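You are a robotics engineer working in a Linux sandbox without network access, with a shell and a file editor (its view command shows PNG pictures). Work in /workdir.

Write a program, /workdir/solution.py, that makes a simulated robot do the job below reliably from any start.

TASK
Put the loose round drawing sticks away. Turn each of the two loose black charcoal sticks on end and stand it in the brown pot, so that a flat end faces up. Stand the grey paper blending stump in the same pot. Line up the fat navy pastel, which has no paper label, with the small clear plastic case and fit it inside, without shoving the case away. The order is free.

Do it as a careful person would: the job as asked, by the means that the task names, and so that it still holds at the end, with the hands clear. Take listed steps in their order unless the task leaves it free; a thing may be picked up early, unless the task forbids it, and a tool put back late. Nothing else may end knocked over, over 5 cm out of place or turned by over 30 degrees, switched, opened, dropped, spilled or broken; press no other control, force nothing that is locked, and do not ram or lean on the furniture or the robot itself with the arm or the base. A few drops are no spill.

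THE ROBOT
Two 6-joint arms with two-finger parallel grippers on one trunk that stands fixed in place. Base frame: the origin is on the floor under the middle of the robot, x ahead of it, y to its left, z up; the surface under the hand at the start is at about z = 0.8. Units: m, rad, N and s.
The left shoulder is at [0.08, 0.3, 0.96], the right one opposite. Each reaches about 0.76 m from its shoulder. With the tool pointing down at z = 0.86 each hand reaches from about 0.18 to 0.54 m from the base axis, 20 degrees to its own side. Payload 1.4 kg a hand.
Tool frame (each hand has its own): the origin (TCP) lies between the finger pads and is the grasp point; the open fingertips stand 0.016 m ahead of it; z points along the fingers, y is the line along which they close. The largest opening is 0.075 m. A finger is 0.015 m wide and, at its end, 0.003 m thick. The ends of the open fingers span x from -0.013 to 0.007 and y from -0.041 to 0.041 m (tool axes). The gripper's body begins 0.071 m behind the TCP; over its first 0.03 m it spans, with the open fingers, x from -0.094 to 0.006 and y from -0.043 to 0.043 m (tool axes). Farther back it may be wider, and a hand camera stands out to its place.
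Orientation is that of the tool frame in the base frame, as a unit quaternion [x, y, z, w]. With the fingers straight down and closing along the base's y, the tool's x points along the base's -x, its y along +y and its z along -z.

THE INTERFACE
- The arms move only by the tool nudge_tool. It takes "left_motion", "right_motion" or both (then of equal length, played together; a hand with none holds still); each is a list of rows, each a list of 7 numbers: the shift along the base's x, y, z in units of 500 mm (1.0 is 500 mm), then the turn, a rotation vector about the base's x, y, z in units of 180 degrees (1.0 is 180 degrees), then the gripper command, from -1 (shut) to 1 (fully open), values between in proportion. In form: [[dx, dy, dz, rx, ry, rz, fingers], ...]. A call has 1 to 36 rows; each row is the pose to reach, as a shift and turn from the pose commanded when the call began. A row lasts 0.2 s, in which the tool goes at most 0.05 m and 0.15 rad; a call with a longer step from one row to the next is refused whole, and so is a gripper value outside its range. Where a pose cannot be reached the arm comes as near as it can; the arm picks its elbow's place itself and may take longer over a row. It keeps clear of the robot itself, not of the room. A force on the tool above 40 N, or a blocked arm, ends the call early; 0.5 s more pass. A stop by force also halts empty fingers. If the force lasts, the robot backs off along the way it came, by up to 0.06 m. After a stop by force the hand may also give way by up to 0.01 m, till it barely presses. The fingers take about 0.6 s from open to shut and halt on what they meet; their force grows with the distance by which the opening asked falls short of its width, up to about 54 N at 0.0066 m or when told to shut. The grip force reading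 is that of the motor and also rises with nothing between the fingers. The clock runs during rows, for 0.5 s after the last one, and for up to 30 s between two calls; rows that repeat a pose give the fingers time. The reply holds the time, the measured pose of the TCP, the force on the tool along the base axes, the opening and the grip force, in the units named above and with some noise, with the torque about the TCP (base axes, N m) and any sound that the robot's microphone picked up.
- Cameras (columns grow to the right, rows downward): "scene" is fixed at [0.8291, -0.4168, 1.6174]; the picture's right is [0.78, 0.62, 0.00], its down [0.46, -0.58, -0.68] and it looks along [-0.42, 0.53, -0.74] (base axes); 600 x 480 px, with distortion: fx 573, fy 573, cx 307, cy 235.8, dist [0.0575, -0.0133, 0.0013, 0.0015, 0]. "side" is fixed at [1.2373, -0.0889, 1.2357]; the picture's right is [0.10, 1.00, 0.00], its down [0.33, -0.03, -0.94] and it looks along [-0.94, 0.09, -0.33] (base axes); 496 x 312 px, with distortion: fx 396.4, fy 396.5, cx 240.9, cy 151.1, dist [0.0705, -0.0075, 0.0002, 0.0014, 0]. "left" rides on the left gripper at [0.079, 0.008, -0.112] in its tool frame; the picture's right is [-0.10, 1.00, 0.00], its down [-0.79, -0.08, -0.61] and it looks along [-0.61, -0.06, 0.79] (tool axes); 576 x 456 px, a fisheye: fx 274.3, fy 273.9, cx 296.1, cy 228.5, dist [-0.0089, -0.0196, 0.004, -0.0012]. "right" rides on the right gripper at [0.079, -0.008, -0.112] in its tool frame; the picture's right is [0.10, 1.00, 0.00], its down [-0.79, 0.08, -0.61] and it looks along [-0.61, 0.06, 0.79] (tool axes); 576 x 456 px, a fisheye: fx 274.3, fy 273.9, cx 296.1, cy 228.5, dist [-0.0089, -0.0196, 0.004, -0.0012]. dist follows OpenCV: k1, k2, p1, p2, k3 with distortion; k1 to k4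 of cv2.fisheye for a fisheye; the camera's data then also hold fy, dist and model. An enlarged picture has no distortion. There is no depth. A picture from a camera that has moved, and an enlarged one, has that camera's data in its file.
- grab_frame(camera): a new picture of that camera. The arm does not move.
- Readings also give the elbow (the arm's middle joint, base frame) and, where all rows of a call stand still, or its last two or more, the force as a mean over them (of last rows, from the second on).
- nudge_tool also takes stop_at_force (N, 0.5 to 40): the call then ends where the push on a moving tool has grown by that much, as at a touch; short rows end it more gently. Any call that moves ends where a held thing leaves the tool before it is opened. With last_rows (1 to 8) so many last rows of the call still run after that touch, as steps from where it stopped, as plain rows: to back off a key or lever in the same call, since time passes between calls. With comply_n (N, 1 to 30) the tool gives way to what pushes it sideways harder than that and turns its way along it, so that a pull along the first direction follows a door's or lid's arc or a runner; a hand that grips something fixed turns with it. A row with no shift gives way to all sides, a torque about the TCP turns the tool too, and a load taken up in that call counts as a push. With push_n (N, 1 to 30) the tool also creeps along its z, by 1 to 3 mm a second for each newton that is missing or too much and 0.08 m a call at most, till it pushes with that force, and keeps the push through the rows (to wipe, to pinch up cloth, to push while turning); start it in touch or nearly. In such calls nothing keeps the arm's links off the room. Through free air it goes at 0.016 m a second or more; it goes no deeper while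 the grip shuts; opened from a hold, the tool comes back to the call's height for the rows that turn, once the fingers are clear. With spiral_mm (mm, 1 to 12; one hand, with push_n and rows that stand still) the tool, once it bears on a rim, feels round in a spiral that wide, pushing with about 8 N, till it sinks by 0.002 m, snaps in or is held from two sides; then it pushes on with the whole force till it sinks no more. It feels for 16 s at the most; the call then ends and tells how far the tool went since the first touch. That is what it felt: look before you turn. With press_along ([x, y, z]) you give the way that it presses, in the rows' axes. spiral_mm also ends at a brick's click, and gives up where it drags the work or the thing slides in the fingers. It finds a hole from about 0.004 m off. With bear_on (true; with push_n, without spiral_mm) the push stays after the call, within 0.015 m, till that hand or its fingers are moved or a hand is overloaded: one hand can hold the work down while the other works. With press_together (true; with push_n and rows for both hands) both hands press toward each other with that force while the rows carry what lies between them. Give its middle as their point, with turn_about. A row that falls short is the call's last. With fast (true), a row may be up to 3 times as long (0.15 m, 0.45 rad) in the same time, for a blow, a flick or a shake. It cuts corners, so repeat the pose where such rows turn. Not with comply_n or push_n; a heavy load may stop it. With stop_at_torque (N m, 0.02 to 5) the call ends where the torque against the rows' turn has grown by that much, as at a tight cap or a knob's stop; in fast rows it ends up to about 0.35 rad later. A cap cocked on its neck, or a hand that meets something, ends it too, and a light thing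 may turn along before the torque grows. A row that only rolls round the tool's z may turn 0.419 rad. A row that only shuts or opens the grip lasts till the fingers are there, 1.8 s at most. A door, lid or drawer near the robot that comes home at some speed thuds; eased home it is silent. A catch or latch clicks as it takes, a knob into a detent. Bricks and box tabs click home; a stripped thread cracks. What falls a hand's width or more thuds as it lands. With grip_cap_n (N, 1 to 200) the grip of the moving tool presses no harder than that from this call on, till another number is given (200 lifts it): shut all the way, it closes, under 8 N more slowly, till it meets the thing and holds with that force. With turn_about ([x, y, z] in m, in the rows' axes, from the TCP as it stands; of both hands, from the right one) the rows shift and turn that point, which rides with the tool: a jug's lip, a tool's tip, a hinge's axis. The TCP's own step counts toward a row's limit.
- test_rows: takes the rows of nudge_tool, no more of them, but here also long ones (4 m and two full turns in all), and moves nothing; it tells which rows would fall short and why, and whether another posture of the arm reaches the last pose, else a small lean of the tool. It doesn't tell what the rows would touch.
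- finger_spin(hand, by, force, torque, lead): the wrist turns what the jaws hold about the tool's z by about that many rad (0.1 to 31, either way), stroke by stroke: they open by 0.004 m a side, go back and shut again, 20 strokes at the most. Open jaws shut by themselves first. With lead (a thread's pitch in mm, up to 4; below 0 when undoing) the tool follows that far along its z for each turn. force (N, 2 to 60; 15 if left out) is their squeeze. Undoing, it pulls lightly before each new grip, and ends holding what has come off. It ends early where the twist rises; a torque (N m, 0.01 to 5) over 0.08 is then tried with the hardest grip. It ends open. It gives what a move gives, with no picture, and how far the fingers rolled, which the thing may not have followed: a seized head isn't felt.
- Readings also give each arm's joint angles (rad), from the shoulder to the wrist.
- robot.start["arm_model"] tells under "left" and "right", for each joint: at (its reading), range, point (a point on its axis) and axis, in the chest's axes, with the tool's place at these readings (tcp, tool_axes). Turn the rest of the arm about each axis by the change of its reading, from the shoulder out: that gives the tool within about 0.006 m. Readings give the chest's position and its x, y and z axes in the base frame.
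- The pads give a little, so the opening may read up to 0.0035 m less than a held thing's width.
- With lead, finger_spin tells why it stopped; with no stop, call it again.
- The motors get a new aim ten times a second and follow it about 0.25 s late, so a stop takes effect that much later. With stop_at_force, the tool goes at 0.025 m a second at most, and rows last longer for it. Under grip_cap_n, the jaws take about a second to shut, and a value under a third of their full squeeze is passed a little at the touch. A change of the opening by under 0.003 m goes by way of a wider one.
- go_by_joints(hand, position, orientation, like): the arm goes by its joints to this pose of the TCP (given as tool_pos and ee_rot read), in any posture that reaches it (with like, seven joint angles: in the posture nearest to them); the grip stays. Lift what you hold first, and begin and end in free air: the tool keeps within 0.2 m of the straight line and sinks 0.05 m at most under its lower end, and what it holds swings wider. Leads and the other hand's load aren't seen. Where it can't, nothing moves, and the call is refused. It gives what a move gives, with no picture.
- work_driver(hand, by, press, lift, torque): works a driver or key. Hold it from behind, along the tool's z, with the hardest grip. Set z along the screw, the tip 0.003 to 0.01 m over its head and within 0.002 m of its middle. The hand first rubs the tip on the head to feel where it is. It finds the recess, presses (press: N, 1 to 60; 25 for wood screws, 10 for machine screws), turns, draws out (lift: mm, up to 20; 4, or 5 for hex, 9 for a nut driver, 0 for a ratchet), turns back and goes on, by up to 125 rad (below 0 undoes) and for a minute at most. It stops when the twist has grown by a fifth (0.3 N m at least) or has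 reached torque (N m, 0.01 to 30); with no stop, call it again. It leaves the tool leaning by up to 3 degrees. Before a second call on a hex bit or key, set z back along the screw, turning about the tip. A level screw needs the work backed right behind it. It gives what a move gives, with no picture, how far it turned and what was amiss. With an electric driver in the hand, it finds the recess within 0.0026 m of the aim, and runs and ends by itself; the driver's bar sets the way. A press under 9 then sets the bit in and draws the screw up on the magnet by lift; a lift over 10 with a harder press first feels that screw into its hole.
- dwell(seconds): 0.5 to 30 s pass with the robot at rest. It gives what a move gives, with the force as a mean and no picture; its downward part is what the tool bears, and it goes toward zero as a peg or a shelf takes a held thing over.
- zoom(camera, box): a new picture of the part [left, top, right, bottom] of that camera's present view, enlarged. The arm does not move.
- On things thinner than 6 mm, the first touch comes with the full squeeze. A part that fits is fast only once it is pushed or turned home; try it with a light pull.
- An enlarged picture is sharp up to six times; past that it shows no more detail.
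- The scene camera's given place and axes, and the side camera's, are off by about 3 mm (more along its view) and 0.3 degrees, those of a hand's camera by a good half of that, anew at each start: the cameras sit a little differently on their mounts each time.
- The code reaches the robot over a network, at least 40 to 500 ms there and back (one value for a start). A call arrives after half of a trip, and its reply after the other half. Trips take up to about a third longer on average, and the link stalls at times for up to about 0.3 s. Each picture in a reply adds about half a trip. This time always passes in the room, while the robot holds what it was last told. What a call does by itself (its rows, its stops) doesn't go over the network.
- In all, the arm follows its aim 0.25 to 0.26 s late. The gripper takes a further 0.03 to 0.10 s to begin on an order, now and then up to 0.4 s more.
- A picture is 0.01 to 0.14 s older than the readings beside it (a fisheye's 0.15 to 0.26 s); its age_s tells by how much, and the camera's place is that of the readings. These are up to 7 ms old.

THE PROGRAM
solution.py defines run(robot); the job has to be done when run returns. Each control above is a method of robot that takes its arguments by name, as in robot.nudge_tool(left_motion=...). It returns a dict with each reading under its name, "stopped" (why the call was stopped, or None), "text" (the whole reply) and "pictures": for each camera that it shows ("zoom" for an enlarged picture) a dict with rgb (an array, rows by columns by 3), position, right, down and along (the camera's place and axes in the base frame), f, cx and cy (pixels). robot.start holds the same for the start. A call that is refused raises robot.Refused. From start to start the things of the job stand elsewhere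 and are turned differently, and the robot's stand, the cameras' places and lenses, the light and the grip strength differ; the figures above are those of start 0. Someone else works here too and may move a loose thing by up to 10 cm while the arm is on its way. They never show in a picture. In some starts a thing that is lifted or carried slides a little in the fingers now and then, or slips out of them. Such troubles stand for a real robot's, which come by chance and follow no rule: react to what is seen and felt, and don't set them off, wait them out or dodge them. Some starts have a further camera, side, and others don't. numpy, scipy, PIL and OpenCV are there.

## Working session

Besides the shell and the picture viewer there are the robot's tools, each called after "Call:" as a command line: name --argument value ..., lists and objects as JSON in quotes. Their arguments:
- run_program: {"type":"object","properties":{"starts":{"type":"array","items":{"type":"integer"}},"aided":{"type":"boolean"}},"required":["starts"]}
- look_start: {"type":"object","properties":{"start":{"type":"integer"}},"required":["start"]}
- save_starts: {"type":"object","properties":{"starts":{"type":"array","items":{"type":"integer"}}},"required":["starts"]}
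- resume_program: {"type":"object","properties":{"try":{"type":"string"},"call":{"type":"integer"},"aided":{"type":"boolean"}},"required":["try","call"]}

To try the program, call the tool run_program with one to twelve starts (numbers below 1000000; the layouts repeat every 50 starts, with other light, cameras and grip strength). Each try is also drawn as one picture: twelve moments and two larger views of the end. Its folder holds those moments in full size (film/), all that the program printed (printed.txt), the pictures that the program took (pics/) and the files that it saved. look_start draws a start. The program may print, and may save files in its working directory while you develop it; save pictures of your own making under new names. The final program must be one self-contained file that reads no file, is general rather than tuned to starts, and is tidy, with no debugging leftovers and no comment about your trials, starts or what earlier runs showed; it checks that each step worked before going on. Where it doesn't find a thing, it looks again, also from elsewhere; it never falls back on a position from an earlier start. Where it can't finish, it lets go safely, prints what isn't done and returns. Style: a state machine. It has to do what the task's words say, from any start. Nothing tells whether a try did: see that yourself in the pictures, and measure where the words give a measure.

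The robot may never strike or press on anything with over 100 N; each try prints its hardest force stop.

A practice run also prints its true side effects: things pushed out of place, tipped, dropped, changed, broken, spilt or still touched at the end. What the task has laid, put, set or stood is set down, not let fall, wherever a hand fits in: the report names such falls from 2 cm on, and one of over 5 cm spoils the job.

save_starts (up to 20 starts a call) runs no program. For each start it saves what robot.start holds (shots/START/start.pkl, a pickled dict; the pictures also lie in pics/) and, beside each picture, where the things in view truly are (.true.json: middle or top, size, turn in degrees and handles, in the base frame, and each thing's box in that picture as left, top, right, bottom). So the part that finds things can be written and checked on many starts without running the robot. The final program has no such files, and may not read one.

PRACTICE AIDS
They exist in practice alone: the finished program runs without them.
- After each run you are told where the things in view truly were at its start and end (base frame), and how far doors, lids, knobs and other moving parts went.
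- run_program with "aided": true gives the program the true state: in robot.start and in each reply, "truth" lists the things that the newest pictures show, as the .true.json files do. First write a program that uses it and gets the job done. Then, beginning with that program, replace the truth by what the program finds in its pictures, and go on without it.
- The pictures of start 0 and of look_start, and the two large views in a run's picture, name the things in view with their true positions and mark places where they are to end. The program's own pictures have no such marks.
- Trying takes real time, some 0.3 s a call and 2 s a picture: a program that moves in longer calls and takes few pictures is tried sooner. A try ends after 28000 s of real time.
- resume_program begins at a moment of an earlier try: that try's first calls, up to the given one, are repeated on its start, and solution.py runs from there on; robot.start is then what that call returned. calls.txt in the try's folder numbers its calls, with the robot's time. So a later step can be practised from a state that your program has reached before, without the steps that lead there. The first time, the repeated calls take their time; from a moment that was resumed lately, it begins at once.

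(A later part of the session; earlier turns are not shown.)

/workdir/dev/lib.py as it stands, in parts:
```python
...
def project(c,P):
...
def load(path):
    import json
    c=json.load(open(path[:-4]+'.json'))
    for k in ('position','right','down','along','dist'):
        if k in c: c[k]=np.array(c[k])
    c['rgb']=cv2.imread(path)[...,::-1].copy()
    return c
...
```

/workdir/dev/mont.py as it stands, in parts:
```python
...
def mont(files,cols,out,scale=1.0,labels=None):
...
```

Call:
run_program --starts '[1,2,3,5,6,7,8,9,12,18,20,22]' --aided true

```text
start 1: the program ran to its end; ended at 41 s after 30 calls; force stops 0; side effects: none; picture: runs/008_start1/film.png
truly, at the start (base frame, m): charcoal stick middle [0.568, 0.087, 0.805], turned 169.0 degrees; brush water pot middle [0.75, 0.021, 0.842], turned 144.0 degrees; charcoal stick middle [0.537, -0.037, 0.805], turned 128.0 degrees; paper blending stump middle [0.468, 0.15, 0.807], turned 94.0 degrees; fat pastel middle [0.377, 0.007, 0.811], turned 63.0 degrees; clear case top [0.455, -0.234, 0.804], turned 172.0 degrees; clear pastel case middle [0.455, -0.234, 0.813], turned 172.0 degrees; blue working pastel middle [0.694, 0.249, 0.812], turned -7.0 degrees; red working pastel middle [0.706, 0.285, 0.812], turned -1.0 degrees; pastel dish middle [0.7, 0.23, 0.807], turned -94.0 degrees; yellow working pastel middle [0.706, 0.213, 0.812], turned -1.0 degrees; green working pastel middle [0.694, 0.177, 0.812], turned -7.0 degrees; square pastel middle [0.66, -0.504, 0.815], turned -90.0 degrees; square pastel middle [0.68, -0.504, 0.815], turned -89.0 degrees; sanguine pastel pencil middle [0.74, 0.42, 0.804], turned -2.0 degrees; square pastel middle [0.66, -0.551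, 0.815], turned -90.0 degrees
truly, at the end (base frame, m): charcoal stick middle [0.568, 0.087, 0.805], turned 169.0 degrees; brush water pot middle [0.75, 0.021, 0.842], turned 144.0 degrees; charcoal stick middle [0.537, -0.037, 0.805], turned 128.0 degrees; paper blending stump middle [0.468, 0.15, 0.807], turned 94.0 degrees; fat pastel middle [0.377, 0.007, 0.811], turned 63.0 degrees; clear case top [0.455, -0.234, 0.804], turned 172.0 degrees; green working pastel middle [0.694, 0.177, 0.812], turned -7.0 degrees; yellow working pastel middle [0.706, 0.213, 0.812], turned -1.0 degrees; pastel dish middle [0.7, 0.23, 0.807], turned -94.0 degrees; blue working pastel middle [0.694, 0.249, 0.812], turned -7.0 degrees; red working pastel middle [0.706, 0.285, 0.812], turned -1.0 degrees; thick pastel middle [0.825, 0.22, 0.809], turned -70.0 degrees; eraser middle [0.85, 0.32, 0.806], turned -60.0 degrees; clear pastel case middle [0.455, -0.234, 0.813], turned 172.0 degrees; sanguine pastel pencil middle [0.74, 0.42, 0.804], turned -2.0 degrees; indigo pastel pencil middle [0.74, 0.455, 0.804], turned 2.0 degrees

start 2: the program ran to its end; ended at 37 s after 30 calls; force stops 0; side effects: none; picture: runs/008_start2/film.png
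truly, at the start (base frame, m): charcoal stick middle [0.549, 0.082, 0.805], turned 31.0 degrees; brush water pot middle [0.738, 0.137, 0.842], turned 85.0 degrees; charcoal stick middle [0.378, 0.161, 0.805], turned -5.0 degrees; paper blending stump middle [0.485, 0.003, 0.807], turned 175.0 degrees; fat pastel middle [0.32, -0.112, 0.811], turned -29.0 degrees; clear case top [0.478, -0.12, 0.804], turned 89.0 degrees; clear pastel case middle [0.478, -0.12, 0.813], turned 89.0 degrees; blue working pastel middle [0.644, 0.299, 0.812], turned -7.0 degrees; green working pastel middle [0.644, 0.227, 0.812], turned -7.0 degrees; pastel dish middle [0.65, 0.28, 0.807], turned -94.0 degrees; red working pastel middle [0.656, 0.335, 0.812], turned -1.0 degrees; yellow working pastel middle [0.656, 0.263, 0.812], turned -1.0 degrees; square pastel middle [0.61, -0.454, 0.815], turned -90.0 degrees; square pastel middle [0.63, -0.454, 0.815], turned -89.0 degrees; square pastel middle [0.61, -0.501, 0.815], turned -90.0 degrees; square pastel middle [0.65, -0.453, 0.815], turned -90.0 degrees
truly, at the end (base frame, m): charcoal stick middle [0.549, 0.082, 0.805], turned 31.0 degrees; brush water pot middle [0.738, 0.137, 0.842], turned 85.0 degrees; charcoal stick middle [0.378, 0.161, 0.805], turned -5.0 degrees; paper blending stump middle [0.485, 0.003, 0.807], turned 175.0 degrees; fat pastel middle [0.32, -0.112, 0.811], turned -29.0 degrees; clear case top [0.478, -0.12, 0.804], turned 89.0 degrees; green working pastel middle [0.644, 0.227, 0.812], turned -7.0 degrees; yellow working pastel middle [0.656, 0.263, 0.812], turned -1.0 degrees; pastel dish middle [0.65, 0.28, 0.807], turned -94.0 degrees; blue working pastel middle [0.644, 0.299, 0.812], turned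 -7.0 degrees; clear pastel case middle [0.478, -0.12, 0.813], turned 89.0 degrees; red working pastel middle [0.656, 0.335, 0.812], turned -1.0 degrees; thick pastel middle [0.775, 0.27, 0.809], turned -70.0 degrees; eraser middle [0.8, 0.37, 0.806], turned -60.0 degrees; sanguine pastel pencil middle [0.69, 0.47, 0.804], turned -2.0 degrees; rose pastel middle [0.92, -0.05, 0.806], turned -55.0 degrees

start 3: the program ran to its end; ended at 38 s after 30 calls; force stops 0; side effects: none; picture: runs/008_start3/film.png
truly, at the start (base frame, m): charcoal stick middle [0.502, 0.041, 0.805], turned 122.0 degrees; brush water pot middle [0.744, 0.005, 0.842], turned 67.0 degrees; charcoal stick middle [0.455, 0.162, 0.805], turned -20.0 degrees; paper blending stump middle [0.433, -0.009, 0.807], turned 86.0 degrees; fat pastel middle [0.311, -0.136, 0.811], turned 79.0 degrees; clear case top [0.432, -0.256, 0.804], turned -179.0 degrees; clear pastel case middle [0.432, -0.256, 0.813], turned -179.0 degrees; blue working pastel middle [0.594, 0.249, 0.812], turned -7.0 degrees; red working pastel middle [0.606, 0.285, 0.812], turned -1.0 degrees; pastel dish middle [0.6, 0.23, 0.807], turned -94.0 degrees; yellow working pastel middle [0.606, 0.213, 0.812], turned -1.0 degrees; green working pastel middle [0.594, 0.177, 0.812], turned -7.0 degrees; square pastel middle [0.56, -0.504, 0.815], turned -90.0 degrees; sanguine pastel pencil middle [0.64, 0.42, 0.804], turned -2.0 degrees; square pastel middle [0.58, -0.504, 0.815], turned -89.0 degrees; square pastel middle [0.6, -0.503, 0.815], turned -90.0 degrees
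truly, at the end (base frame, m): charcoal stick middle [0.502, 0.041, 0.805], turned 122.0 degrees; brush water pot middle [0.744, 0.005, 0.842], turned 67.0 degrees; charcoal stick middle [0.455, 0.162, 0.805], turned -20.0 degrees; paper blending stump middle [0.433, -0.009, 0.807], turned 86.0 degrees; fat pastel middle [0.311, -0.136, 0.811], turned 79.0 degrees; clear case top [0.432, -0.256, 0.804], turned -179.0 degrees; green working pastel middle [0.594, 0.177, 0.812], turned -7.0 degrees; yellow working pastel middle [0.606, 0.213, 0.812], turned -1.0 degrees; pastel dish middle [0.6, 0.23, 0.807], turned -94.0 degrees; blue working pastel middle [0.594, 0.249, 0.812], turned -7.0 degrees; clear pastel case middle [0.432, -0.256, 0.813], turned -179.0 degrees; red working pastel middle [0.606, 0.285, 0.812], turned -1.0 degrees; thick pastel middle [0.725, 0.22, 0.809], turned -70.0 degrees; square pastel middle [0.56, -0.504, 0.815], turned -90.0 degrees; big box lid middle [0.694, -0.307, 0.823], turned -90.0 degrees; rose pastel middle [0.87, -0.1, 0.806], turned -55.0 degrees

start 5: the program ran to its end; ended at 47 s after 33 calls; force stops 0; side effects: none; picture: runs/008_start5/film.png
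truly, at the start (base frame, m): charcoal stick middle [0.437, 0.13, 0.805], turned 73.0 degrees; brush water pot middle [0.698, 0.048, 0.842], turned 16.0 degrees; charcoal stick middle [0.356, 0.084, 0.805], turned 92.0 degrees; paper blending stump middle [0.264, 0.046, 0.807], turned 135.0 degrees; fat pastel middle [0.26, -0.17, 0.811], turned 100.0 degrees; clear case top [0.385, -0.053, 0.804], turned 54.0 degrees; blue working pastel middle [0.544, 0.299, 0.812], turned -7.0 degrees; pastel dish middle [0.55, 0.28, 0.807], turned -94.0 degrees; red working pastel middle [0.556, 0.335, 0.812], turned -1.0 degrees; yellow working pastel middle [0.556, 0.263, 0.812], turned -1.0 degrees; green working pastel middle [0.544, 0.227, 0.812], turned -7.0 degrees; square pastel middle [0.51, -0.454, 0.815], turned -90.0 degrees; square pastel middle [0.53, -0.454, 0.815], turned -89.0 degrees; square pastel middle [0.55, -0.453, 0.815], turned -90.0 degrees; square pastel middle [0.51, -0.501, 0.815], turned -90.0 degrees; square pastel middle [0.57, -0.453, 0.815], turned -90.0 degrees
truly, at the end (base frame, m): charcoal stick middle [0.437, 0.13, 0.805], turned 73.0 degrees; brush water pot middle [0.698, 0.048, 0.842], turned 16.0 degrees; charcoal stick middle [0.356, 0.084, 0.805], turned 92.0 degrees; paper blending stump middle [0.264, 0.046, 0.807], turned 135.0 degrees; fat pastel middle [0.26, -0.17, 0.811], turned 100.0 degrees; clear case top [0.385, -0.053, 0.804], turned 54.0 degrees; green working pastel middle [0.544, 0.227, 0.812], turned -7.0 degrees; yellow working pastel middle [0.556, 0.263, 0.812], turned -1.0 degrees; blue working pastel middle [0.544, 0.299, 0.812], turned -7.0 degrees; pastel dish middle [0.55, 0.28, 0.807], turned -94.0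 degrees; red working pastel middle [0.556, 0.335, 0.812], turned -1.0 degrees; thick pastel middle [0.675, 0.27, 0.809], turned -70.0 degrees; eraser middle [0.7, 0.37, 0.806], turned -60.0 degrees; sanguine pastel pencil middle [0.59, 0.47, 0.804], turned -2.0 degrees; indigo pastel pencil middle [0.59, 0.505, 0.804], turned 2.0 degrees; square pastel middle [0.51, -0.454, 0.815], turned -90.0 degrees

start 6: the program ran to its end; ended at 44 s after 30 calls; force stops 0; side effects: none; picture: runs/008_start6/film.png
truly, at the start (base frame, m): charcoal stick middle [0.542, 0.121, 0.805], turned -81.0 degrees; brush water pot middle [0.65, -0.061, 0.842], turned -137.0 degrees; charcoal stick middle [0.342, 0.04, 0.805], turned 94.0 degrees; paper blending stump middle [0.405, -0.019, 0.807], turned -110.0 degrees; fat pastel middle [0.428, -0.183, 0.811], turned 178.0 degrees; clear case top [0.464, -0.263, 0.804], turned -152.0 degrees; clear pastel case middle [0.464, -0.263, 0.813], turned -152.0 degrees; blue working pastel middle [0.644, 0.249, 0.812], turned -7.0 degrees; red working pastel middle [0.656, 0.285, 0.812], turned -1.0 degrees; pastel dish middle [0.65, 0.23, 0.807], turned -94.0 degrees; yellow working pastel middle [0.656, 0.213, 0.812], turned -1.0 degrees; green working pastel middle [0.644, 0.177, 0.812], turned -7.0 degrees; square pastel middle [0.61, -0.504, 0.815], turned -90.0 degrees; square pastel middle [0.63, -0.504, 0.815], turned -89.0 degrees; sanguine pastel pencil middle [0.69, 0.42, 0.804], turned -2.0 degrees; square pastel middle [0.65, -0.503, 0.815], turned -90.0 degrees
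truly, at the end (base frame, m): charcoal stick middle [0.542, 0.121, 0.805], turned -81.0 degrees; brush water pot middle [0.65, -0.061, 0.842], turned -137.0 degrees; charcoal stick middle [0.342, 0.04, 0.805], turned 94.0 degrees; paper blending stump middle [0.405, -0.019, 0.807], turned -110.0 degrees; fat pastel middle [0.428, -0.183, 0.811], turned 178.0 degrees; clear case top [0.464, -0.263, 0.804], turned -152.0 degrees; green working pastel middle [0.644, 0.177, 0.812], turned -7.0 degrees; yellow working pastel middle [0.656, 0.213, 0.812], turned -1.0 degrees; pastel dish middle [0.65, 0.23, 0.807], turned -94.0 degrees; blue working pastel middle [0.644, 0.249, 0.812], turned -7.0 degrees; red working pastel middle [0.656, 0.285, 0.812], turned -1.0 degrees; thick pastel middle [0.775, 0.22, 0.809], turned -70.0 degrees; sanguine pastel pencil middle [0.69, 0.42, 0.804], turned -2.0 degrees; eraser middle [0.8, 0.32, 0.806], turned -60.0 degrees; clear pastel case middle [0.464, -0.263, 0.813], turned -152.0 degrees; indigo pastel pencil middle [0.69, 0.455, 0.804], turned 2.0 degrees

start 7: the program ran to its end; ended at 42 s after 30 calls; force stops 0; side effects: none; picture: runs/008_start7/film.png
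truly, at the start (base frame, m): charcoal stick middle [0.555, 0.069, 0.805], turned -60.0 degrees; brush water pot middle [0.746, 0.13, 0.842], turned -1.0 degrees; charcoal stick middle [0.439, 0.251, 0.805], turned 138.0 degrees; paper blending stump middle [0.353, 0.04, 0.807], turned 102.0 degrees; fat pastel middle [0.429, -0.019, 0.811], turned 3.0 degrees; clear case top [0.458, -0.249, 0.804], turned -25.0 degrees; clear pastel case middle [0.458, -0.249, 0.813], turned -25.0 degrees; blue working pastel middle [0.644, 0.299, 0.812], turned -7.0 degrees; green working pastel middle [0.644, 0.227, 0.812], turned -7.0 degrees; pastel dish middle [0.65, 0.28, 0.807], turned -94.0 degrees; red working pastel middle [0.656, 0.335, 0.812], turned -1.0 degrees; yellow working pastel middle [0.656, 0.263, 0.812], turned -1.0 degrees; square pastel middle [0.61, -0.454, 0.815], turned -90.0 degrees; square pastel middle [0.63, -0.454, 0.815], turned -89.0 degrees; square pastel middle [0.61, -0.501, 0.815], turned -90.0 degrees; square pastel middle [0.65, -0.453, 0.815], turned -90.0 degrees
truly, at the end (base frame, m): charcoal stick middle [0.555, 0.069, 0.805], turned -60.0 degrees; brush water pot middle [0.746, 0.13, 0.842], turned -1.0 degrees; charcoal stick middle [0.439, 0.251, 0.805], turned 138.0 degrees; paper blending stump middle [0.353, 0.04, 0.807], turned 102.0 degrees; fat pastel middle [0.429, -0.019, 0.811], turned 3.0 degrees; clear case top [0.458, -0.249, 0.804], turned -25.0 degrees; green working pastel middle [0.644, 0.227, 0.812], turned -7.0 degrees; yellow working pastel middle [0.656, 0.263, 0.812], turned -1.0 degrees; pastel dish middle [0.65, 0.28, 0.807], turned -94.0 degrees; blue working pastel middle [0.644, 0.299, 0.812],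 turned -7.0 degrees; red working pastel middle [0.656, 0.335, 0.812], turned -1.0 degrees; thick pastel middle [0.775, 0.27, 0.809], turned -70.0 degrees; clear pastel case middle [0.458, -0.249, 0.813], turned -25.0 degrees; big box lid middle [0.744, -0.257, 0.823], turned -90.0 degrees; rose pastel middle [0.92, -0.05, 0.806], turned -55.0 degrees; eraser middle [0.8, 0.37, 0.806], turned -60.0 degrees

start 8: the program ran to its end; ended at 43 s after 30 calls; force stops 0; side effects: none; picture: runs/008_start8/film.png
truly, at the start (base frame, m): charcoal stick middle [0.547, 0.033, 0.805], turned -62.0 degrees; brush water pot middle [0.721, -0.009, 0.842], turned -155.0 degrees; charcoal stick middle [0.457, 0.11, 0.805], turned -97.0 degrees; paper blending stump middle [0.366, 0.225, 0.807], turned -149.0 degrees; fat pastel middle [0.385, 0.004, 0.811], turned -135.0 degrees; clear case top [0.359, -0.105, 0.804], turned -154.0 degrees; clear pastel case middle [0.359, -0.105, 0.813], turned -154.0 degrees; blue working pastel middle [0.644, 0.299, 0.812], turned -7.0 degrees; green working pastel middle [0.644, 0.227, 0.812], turned -7.0 degrees; pastel dish middle [0.65, 0.28, 0.807], turned -94.0 degrees; square pastel middle [0.61, -0.454, 0.815], turned -90.0 degrees; yellow working pastel middle [0.656, 0.263, 0.812], turned -1.0 degrees; red working pastel middle [0.656, 0.335, 0.812], turned -1.0 degrees; square pastel middle [0.63, -0.454, 0.815], turned -89.0 degrees; square pastel middle [0.61, -0.501, 0.815], turned -90.0 degrees; square pastel middle [0.65, -0.453, 0.815], turned -90.0 degrees
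truly, at the end (base frame, m): charcoal stick middle [0.547, 0.033, 0.805], turned -62.0 degrees; brush water pot middle [0.721, -0.009, 0.842], turned -155.0 degrees; charcoal stick middle [0.457, 0.11, 0.805], turned -97.0 degrees; paper blending stump middle [0.366, 0.225, 0.807], turned -149.0 degrees; fat pastel middle [0.385, 0.004, 0.811], turned -135.0 degrees; clear case top [0.359, -0.105, 0.804], turned -154.0 degrees; green working pastel middle [0.644, 0.227, 0.812], turned -7.0 degrees; clear pastel case middle [0.359, -0.105, 0.813], turned -154.0 degrees; yellow working pastel middle [0.656, 0.263, 0.812], turned -1.0 degrees; pastel dish middle [0.65, 0.28, 0.807], turned -94.0 degrees; blue working pastel middle [0.644, 0.299, 0.812], turned -7.0 degrees; red working pastel middle [0.656, 0.335, 0.812], turned -1.0 degrees; thick pastel middle [0.775, 0.27, 0.809], turned -70.0 degrees; big box lid middle [0.744, -0.257, 0.823], turned -90.0 degrees; rose pastel middle [0.92, -0.05, 0.806], turned -55.0 degrees; square pastel middle [0.61, -0.454, 0.815], turned -90.0 degrees

start 9: the program ran to its end; ended at 49 s after 33 calls; force stops 0; side effects: none; picture: runs/008_start9/film.png
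truly, at the start (base frame, m): charcoal stick middle [0.493, 0.051, 0.805], turned -59.0 degrees; brush water pot middle [0.593, 0.026, 0.842], turned -4.0 degrees; charcoal stick middle [0.441, 0.229, 0.805], turned 121.0 degrees; paper blending stump middle [0.303, 0.22, 0.807], turned 40.0 degrees; fat pastel middle [0.359, -0.161, 0.811], turned -10.0 degrees; clear case top [0.4, 0.005, 0.804], turned -97.0 degrees; square pastel middle [0.56, -0.404, 0.815], turned -90.0 degrees; green working pastel middle [0.594, 0.277, 0.812], turned -7.0 degrees; blue working pastel middle [0.594, 0.349, 0.812], turned -7.0 degrees; square pastel middle [0.58, -0.404, 0.815], turned -89.0 degrees; yellow working pastel middle [0.606, 0.313, 0.812], turned -1.0 degrees; pastel dish middle [0.6, 0.33, 0.807], turned -94.0 degrees; square pastel middle [0.56, -0.451, 0.815], turned -90.0 degrees; red working pastel middle [0.606, 0.385, 0.812], turned -1.0 degrees; square pastel middle [0.58, -0.45, 0.815], turned -90.0 degrees; square pastel middle [0.58, -0.498, 0.814], turned -90.0 degrees
truly, at the end (base frame, m): charcoal stick middle [0.493, 0.051, 0.805], turned -59.0 degrees; brush water pot middle [0.593, 0.026, 0.842], turned -4.0 degrees; charcoal stick middle [0.441, 0.229, 0.805], turned 121.0 degrees; paper blending stump middle [0.303, 0.22, 0.807], turned 40.0 degrees; fat pastel middle [0.359, -0.161, 0.811], turned -10.0 degrees; clear case top [0.4, 0.005, 0.804], turned -97.0 degrees; clear pastel case middle [0.4, 0.005, 0.813], turned -97.0 degrees; green working pastel middle [0.594, 0.277, 0.812], turned -7.0 degrees; big box lid middle [0.694, -0.207, 0.823], turned -90.0 degrees; yellow working pastel middle [0.606, 0.313, 0.812], turned -1.0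 degrees; pastel dish middle [0.6, 0.33, 0.807], turned -94.0 degrees; blue working pastel middle [0.594, 0.349, 0.812], turned -7.0 degrees; square pastel middle [0.56, -0.451, 0.815], turned -90.0 degrees; square pastel middle [0.56, -0.404, 0.815], turned -90.0 degrees; rose pastel middle [0.87, 0.0, 0.806], turned -55.0 degrees; thick pastel middle [0.725, 0.32, 0.809], turned -70.0 degrees

start 12: the program ran to its end; ended at 50 s after 33 calls; force stops 0; side effects: none; picture: runs/008_start12/film.png
truly, at the start (base frame, m): charcoal stick middle [0.532, 0.17, 0.805], turned -72.0 degrees; brush water pot middle [0.77, 0.069, 0.842], turned -3.0 degrees; charcoal stick middle [0.495, 0.07, 0.805], turned 168.0 degrees; paper blending stump middle [0.349, 0.153, 0.807], turned -70.0 degrees; fat pastel middle [0.415, -0.152, 0.811], turned -66.0 degrees; clear case top [0.515, -0.045, 0.804], turned 119.0 degrees; square pastel middle [0.61, -0.404, 0.815], turned -90.0 degrees; green working pastel middle [0.644, 0.277, 0.812], turned -7.0 degrees; blue working pastel middle [0.644, 0.349, 0.812], turned -7.0 degrees; square pastel middle [0.63, -0.404, 0.815], turned -89.0 degrees; pastel dish middle [0.65, 0.33, 0.807], turned -94.0 degrees; yellow working pastel middle [0.656, 0.313, 0.812], turned -1.0 degrees; square pastel middle [0.61, -0.451, 0.815], turned -90.0 degrees; red working pastel middle [0.656, 0.385, 0.812], turned -1.0 degrees; square pastel middle [0.65, -0.403, 0.815], turned -90.0 degrees; square pastel middle [0.63, -0.45, 0.815], turned -90.0 degrees
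truly, at the end (base frame, m): charcoal stick middle [0.532, 0.17, 0.805], turned -72.0 degrees; brush water pot middle [0.77, 0.069, 0.842], turned -3.0 degrees; charcoal stick middle [0.495, 0.07, 0.805], turned 168.0 degrees; paper blending stump middle [0.349, 0.153, 0.807], turned -70.0 degrees; fat pastel middle [0.415, -0.152, 0.811], turned -66.0 degrees; clear case top [0.515, -0.045, 0.804], turned 119.0 degrees; green working pastel middle [0.644, 0.277, 0.812], turned -7.0 degrees; yellow working pastel middle [0.656, 0.313, 0.812], turned -1.0 degrees; pastel dish middle [0.65, 0.33, 0.807], turned -94.0 degrees; blue working pastel middle [0.644, 0.349, 0.812], turned -7.0 degrees; red working pastel middle [0.656, 0.385, 0.812], turned -1.0 degrees; clear pastel case middle [0.515, -0.045, 0.813], turned 119.0 degrees; thick pastel middle [0.775, 0.32, 0.809], turned -70.0 degrees; eraser middle [0.8, 0.42, 0.806], turned -60.0 degrees; sanguine pastel pencil middle [0.69, 0.52, 0.804], turned -2.0 degrees; indigo pastel pencil middle [0.69, 0.555, 0.804], turned 2.0 degrees

start 18: the program ran to its end; ended at 50 s after 33 calls; force stops 0; side effects: none; picture: runs/008_start18/film.png
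truly, at the start (base frame, m): charcoal stick middle [0.516, 0.151, 0.805], turned 85.0 degrees; brush water pot middle [0.652, 0.037, 0.842], turned -104.0 degrees; charcoal stick middle [0.357, 0.218, 0.805], turned -68.0 degrees; paper blending stump middle [0.365, 0.063, 0.807], turned 6.0 degrees; fat pastel middle [0.386, -0.064, 0.811], turned -140.0 degrees; clear case top [0.536, 0.014, 0.804], turned 6.0 degrees; square pastel middle [0.61, -0.404, 0.815], turned -90.0 degrees; green working pastel middle [0.644, 0.277, 0.812], turned -7.0 degrees; blue working pastel middle [0.644, 0.349, 0.812], turned -7.0 degrees; pastel dish middle [0.65, 0.33, 0.807], turned -94.0 degrees; yellow working pastel middle [0.656, 0.313, 0.812], turned -1.0 degrees; square pastel middle [0.61, -0.451, 0.815], turned -90.0 degrees; red working pastel middle [0.656, 0.385, 0.812], turned -1.0 degrees; square pastel middle [0.63, -0.45, 0.815], turned -90.0 degrees; square pastel middle [0.61, -0.498, 0.815], turned -89.0 degrees; square pastel middle [0.63, -0.498, 0.814], turned -90.0 degrees
truly, at the end (base frame, m): charcoal stick middle [0.516, 0.151, 0.805], turned 85.0 degrees; brush water pot middle [0.652, 0.037, 0.842], turned -104.0 degrees; charcoal stick middle [0.357, 0.218, 0.805], turned -68.0 degrees; paper blending stump middle [0.365, 0.063, 0.807], turned 6.0 degrees; fat pastel middle [0.386, -0.064, 0.811], turned -140.0 degrees; clear case top [0.536, 0.014, 0.804], turned 6.0 degrees; green working pastel middle [0.644, 0.277, 0.812], turned -7.0 degrees; yellow working pastel middle [0.656, 0.313, 0.812], turned -1.0 degrees; pastel dish middle [0.65, 0.33, 0.807], turned -94.0 degrees; blue working pastel middle [0.644, 0.349, 0.812], turned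 -7.0 degrees; red working pastel middle [0.656, 0.385, 0.812], turned -1.0 degrees; clear pastel case middle [0.536, 0.014, 0.813], turned 6.0 degrees; thick pastel middle [0.775, 0.32, 0.809], turned -70.0 degrees; sanguine pastel pencil middle [0.69, 0.52, 0.804], turned -2.0 degrees; eraser middle [0.8, 0.42, 0.806], turned -60.0 degrees; indigo pastel pencil middle [0.69, 0.555, 0.804], turned 2.0 degrees

start 20: the program ran to its end; ended at 51 s after 33 calls; force stops 0; side effects: none; picture: runs/008_start20/film.png
truly, at the start (base frame, m): charcoal stick middle [0.55, 0.16, 0.805], turned -90.0 degrees; brush water pot middle [0.73, 0.042, 0.842], turned -101.0 degrees; charcoal stick middle [0.507, 0.241, 0.805], turned -71.0 degrees; paper blending stump middle [0.361, 0.168, 0.807], turned -167.0 degrees; fat pastel middle [0.422, -0.07, 0.811], turned 79.0 degrees; clear case top [0.428, 0.024, 0.804], turned 157.0 degrees; square pastel middle [0.61, -0.404, 0.815], turned -90.0 degrees; green working pastel middle [0.644, 0.277, 0.812], turned -7.0 degrees; blue working pastel middle [0.644, 0.349, 0.812], turned -7.0 degrees; square pastel middle [0.63, -0.404, 0.815], turned -89.0 degrees; pastel dish middle [0.65, 0.33, 0.807], turned -94.0 degrees; yellow working pastel middle [0.656, 0.313, 0.812], turned -1.0 degrees; square pastel middle [0.61, -0.451, 0.815], turned -90.0 degrees; red working pastel middle [0.656, 0.385, 0.812], turned -1.0 degrees; square pastel middle [0.65, -0.403, 0.815], turned -90.0 degrees; square pastel middle [0.63, -0.45, 0.815], turned -90.0 degrees
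truly, at the end (base frame, m): charcoal stick middle [0.55, 0.16, 0.805], turned -90.0 degrees; brush water pot middle [0.73, 0.042, 0.842], turned -101.0 degrees; charcoal stick middle [0.507, 0.241, 0.805], turned -71.0 degrees; paper blending stump middle [0.361, 0.168, 0.807], turned -167.0 degrees; fat pastel middle [0.422, -0.07, 0.811], turned 79.0 degrees; clear case top [0.428, 0.024, 0.804], turned 157.0 degrees; green working pastel middle [0.644, 0.277, 0.812], turned -7.0 degrees; yellow working pastel middle [0.656, 0.313, 0.812], turned -1.0 degrees; pastel dish middle [0.65, 0.33, 0.807], turned -94.0 degrees; blue working pastel middle [0.644, 0.349, 0.812], turned -7.0 degrees; clear pastel case middle [0.428, 0.024, 0.813], turned 157.0 degrees; red working pastel middle [0.656, 0.385, 0.812], turned -1.0 degrees; thick pastel middle [0.775, 0.32, 0.809], turned -70.0 degrees; eraser middle [0.8, 0.42, 0.806], turned -60.0 degrees; sanguine pastel pencil middle [0.69, 0.52, 0.804], turned -2.0 degrees; square pastel middle [0.61, -0.451, 0.815], turned -90.0 degrees

start 22: the program ran to its end; ended at 61 s after 35 calls; force stops 0; side effects: none; picture: runs/008_start22/film.png
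truly, at the start (base frame, m): charcoal stick middle [0.494, 0.036, 0.805], turned -96.0 degrees; brush water pot middle [0.783, 0.135, 0.842], turned 99.0 degrees; charcoal stick middle [0.298, 0.145, 0.805], turned 0.0 degrees; paper blending stump middle [0.319, 0.072, 0.807], turned 144.0 degrees; fat pastel middle [0.345, -0.07, 0.811], turned 20.0 degrees; clear case top [0.426, 0.02, 0.804], turned 100.0 degrees; square pastel middle [0.56, -0.404, 0.815], turned -90.0 degrees; green working pastel middle [0.594, 0.277, 0.812], turned -7.0 degrees; blue working pastel middle [0.594, 0.349, 0.812], turned -7.0 degrees; yellow working pastel middle [0.606, 0.313, 0.812], turned -1.0 degrees; pastel dish middle [0.6, 0.33, 0.807], turned -94.0 degrees; square pastel middle [0.58, -0.404, 0.815], turned -89.0 degrees; square pastel middle [0.56, -0.451, 0.815], turned -90.0 degrees; red working pastel middle [0.606, 0.385, 0.812], turned -1.0 degrees; square pastel middle [0.6, -0.403, 0.815], turned -90.0 degrees; square pastel middle [0.58, -0.45, 0.815], turned -90.0 degrees
truly, at the end (base frame, m): charcoal stick middle [0.494, 0.036, 0.805], turned -96.0 degrees; brush water pot middle [0.783, 0.135, 0.842], turned 99.0 degrees; charcoal stick middle [0.298, 0.145, 0.805], turned 0.0 degrees; paper blending stump middle [0.319, 0.072, 0.807], turned 144.0 degrees; fat pastel middle [0.345, -0.07, 0.811], turned 20.0 degrees; clear case top [0.426, 0.02, 0.804], turned 100.0 degrees; clear pastel case middle [0.426, 0.02, 0.813], turned 100.0 degrees; green working pastel middle [0.594, 0.277, 0.812], turned -7.0 degrees; yellow working pastel middle [0.606, 0.313, 0.812], turned -1.0 degrees; pastel dish middle [0.6, 0.33, 0.807], turned -94.0 degrees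; blue working pastel middle [0.594, 0.349, 0.812], turned -7.0 degrees; red working pastel middle [0.606, 0.385, 0.812], turned -1.0 degrees; big box lid middle [0.694, -0.207, 0.823], turned -90.0 degrees; thick pastel middle [0.725, 0.32, 0.809], turned -70.0 degrees; square pastel middle [0.56, -0.451, 0.815], turned -90.0 degrees; square pastel middle [0.56, -0.404, 0.815], turned -90.0 degrees
```

```bash
cd /workdir; cat > dev/t3.py <<'E'
import sys; sys.path.insert(0,'dev')
from lib import *; from mont import mont
import pickle,glob
ims=[];lab=[]
for d in sorted(glob.glob('runs/008_*'),key=lambda s:int(s.split('start')[1])):
    X=pickle.load(open(d+'/data.pkl','rb')); T={x['tag']:x for x in X['D']}
    if 'z_clear pastel case' not in T: print(d,'none'); continue
    a=T['z_clear pastel case']['pic']['rgb'][...,::-1]; ims.append(a[90:390,130:470].copy()); lab.append(d[9:])
    a=T['lo_clear pastel case']['pic']['rgb'][...,::-1]; ims.append(cv2.resize(a[100:290,180:400],(340,294))); lab.append('')
mont(ims,6,'dev/m1.png',0.95,lab)
E
python3 dev/t3.py
```

```text
(no output)
```

View /workdir/dev/m1.png

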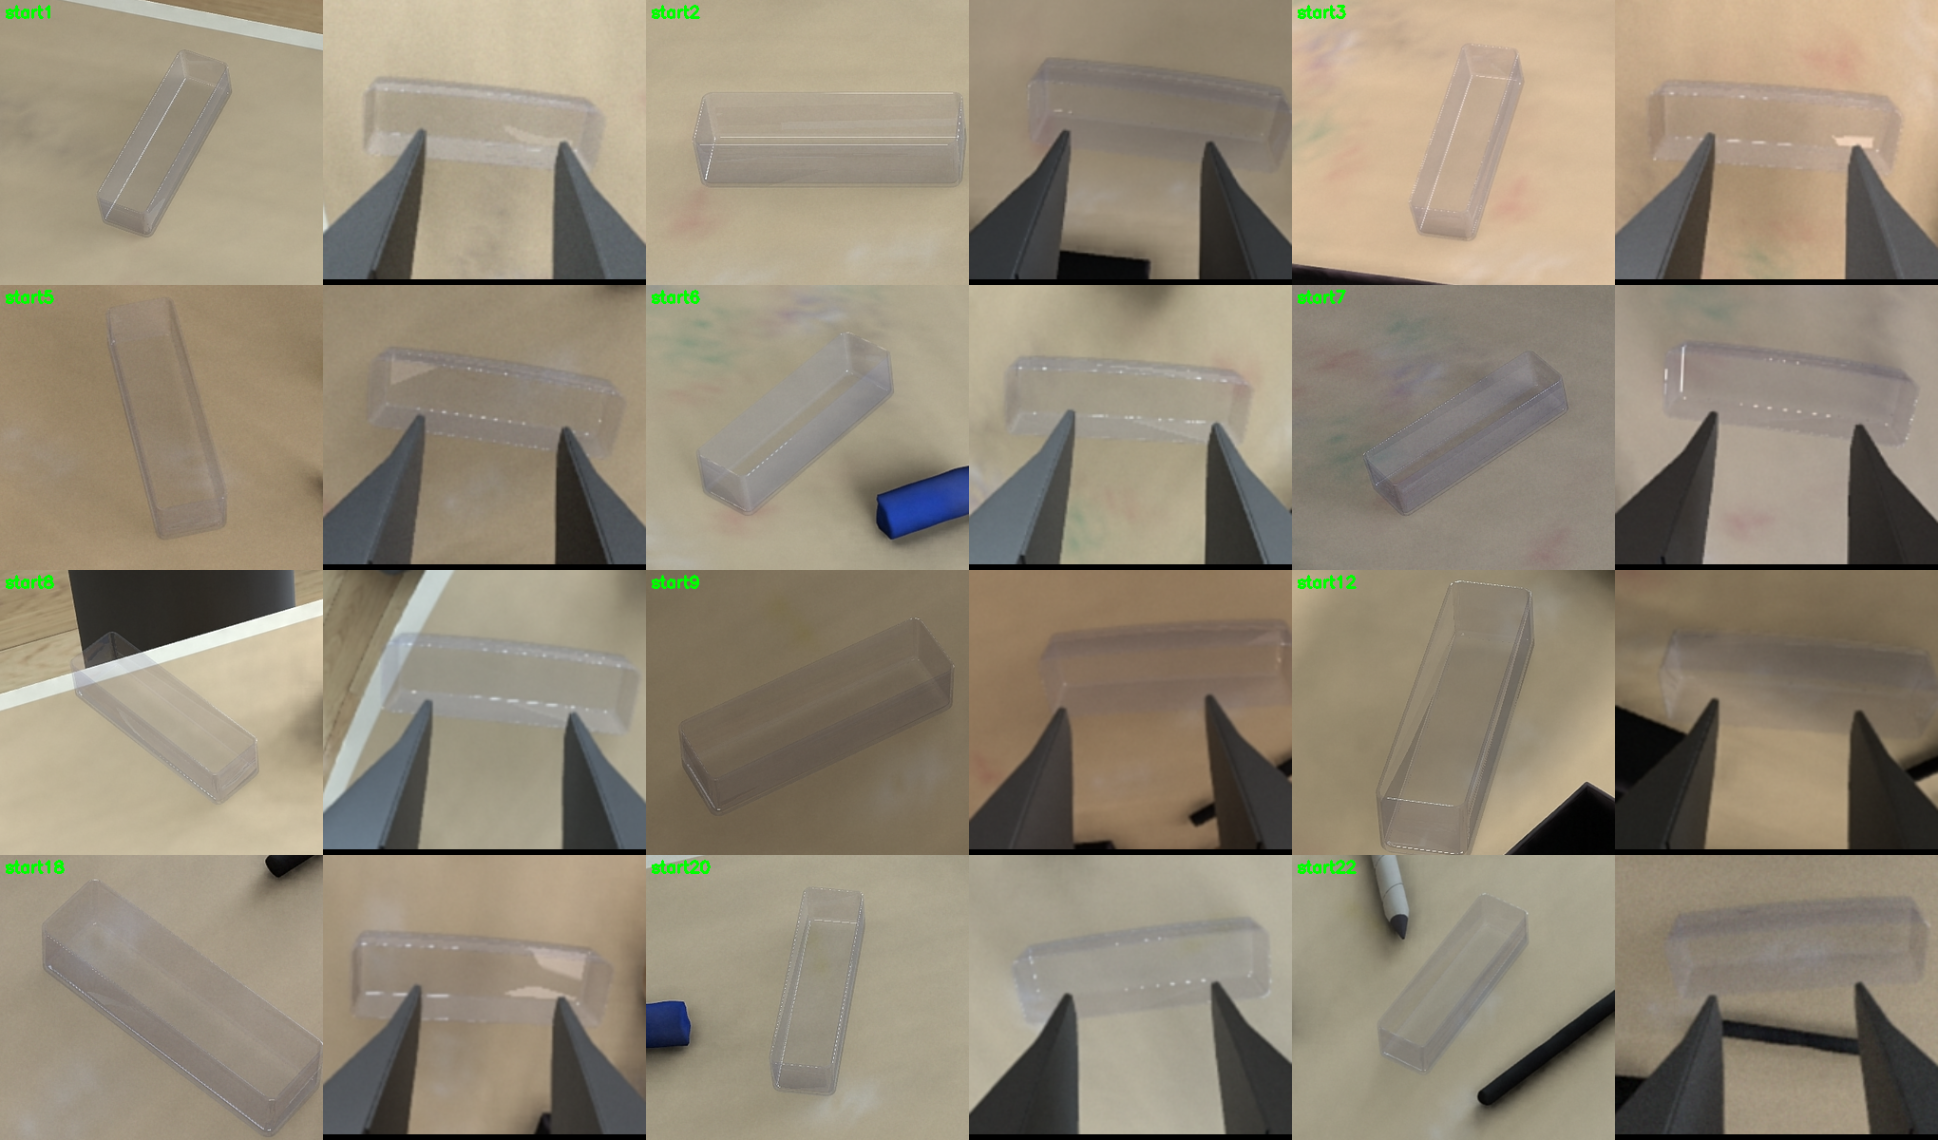

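```bash
cd /workdir; cat > dev/t4.py <<'E'
import sys; sys.path.insert(0,'dev')
from lib import *; from mont import mont
import pickle,glob
def ortho(c,z,res=0.002):
    X,Y=np.meshgrid(np.arange(0.15,0.92,res),np.arange(-0.45,0.45,res),indexing='ij')
    uv=project(c,np.stack([X,Y,0*X+z],-1)).astype(np.float32)
    return cv2.remap(c['rgb'],uv[...,0],uv[...,1],cv2.INTER_LINEAR)
def tint(a):
    L=np.log(a.astype(np.float32)+8); return L[...,2]-0.5*L[...,0]-0.5*L[...,1]
ims=[];lab=[]
for d in sorted(glob.glob('runs/008_*'),key=lambda s:int(s.split('start')[1]))[::2]:
    X=pickle.load(open(d+'/data.pkl','rb')); T={x['tag']:x for x in X['D']}
    o=ortho(T['scene']['pic'],0.81); ims.append(o[...,::-1].copy()); lab.append(d[9:])
    t=cv2.GaussianBlur(tint(o),(0,0),0.8); t=t-np.median(t[80:200,100:350])
    ims.append(cv2.cvtColor(np.clip(100+t*600,0,255).astype(np.uint8),cv2.COLOR_GRAY2BGR)); lab.append('')
mont(ims,4,'dev/m1.png',1,lab)
ims=[];lab=[]
for d in sorted(glob.glob('runs/008_*'),key=lambda s:int(s.split('start')[1])):
    X=pickle.load(open(d+'/data.pkl','rb')); T={x['tag']:x for x in X['D']}
    o=T['lo_clear pastel case']['pic']['rgb'][100:260,170:420]
    t=cv2.GaussianBlur(tint(o),(0,0),0.8); t=t-np.median(t[:30])
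    ims.append(cv2.cvtColor(np.clip(60+t*700,0,255).astype(np.uint8),cv2.COLOR_GRAY2BGR)); lab.append(d[9:])
mont(ims,4,'dev/m2.png',1.6,lab)
E
python3 dev/t4.py
```

```text
(no output)
```

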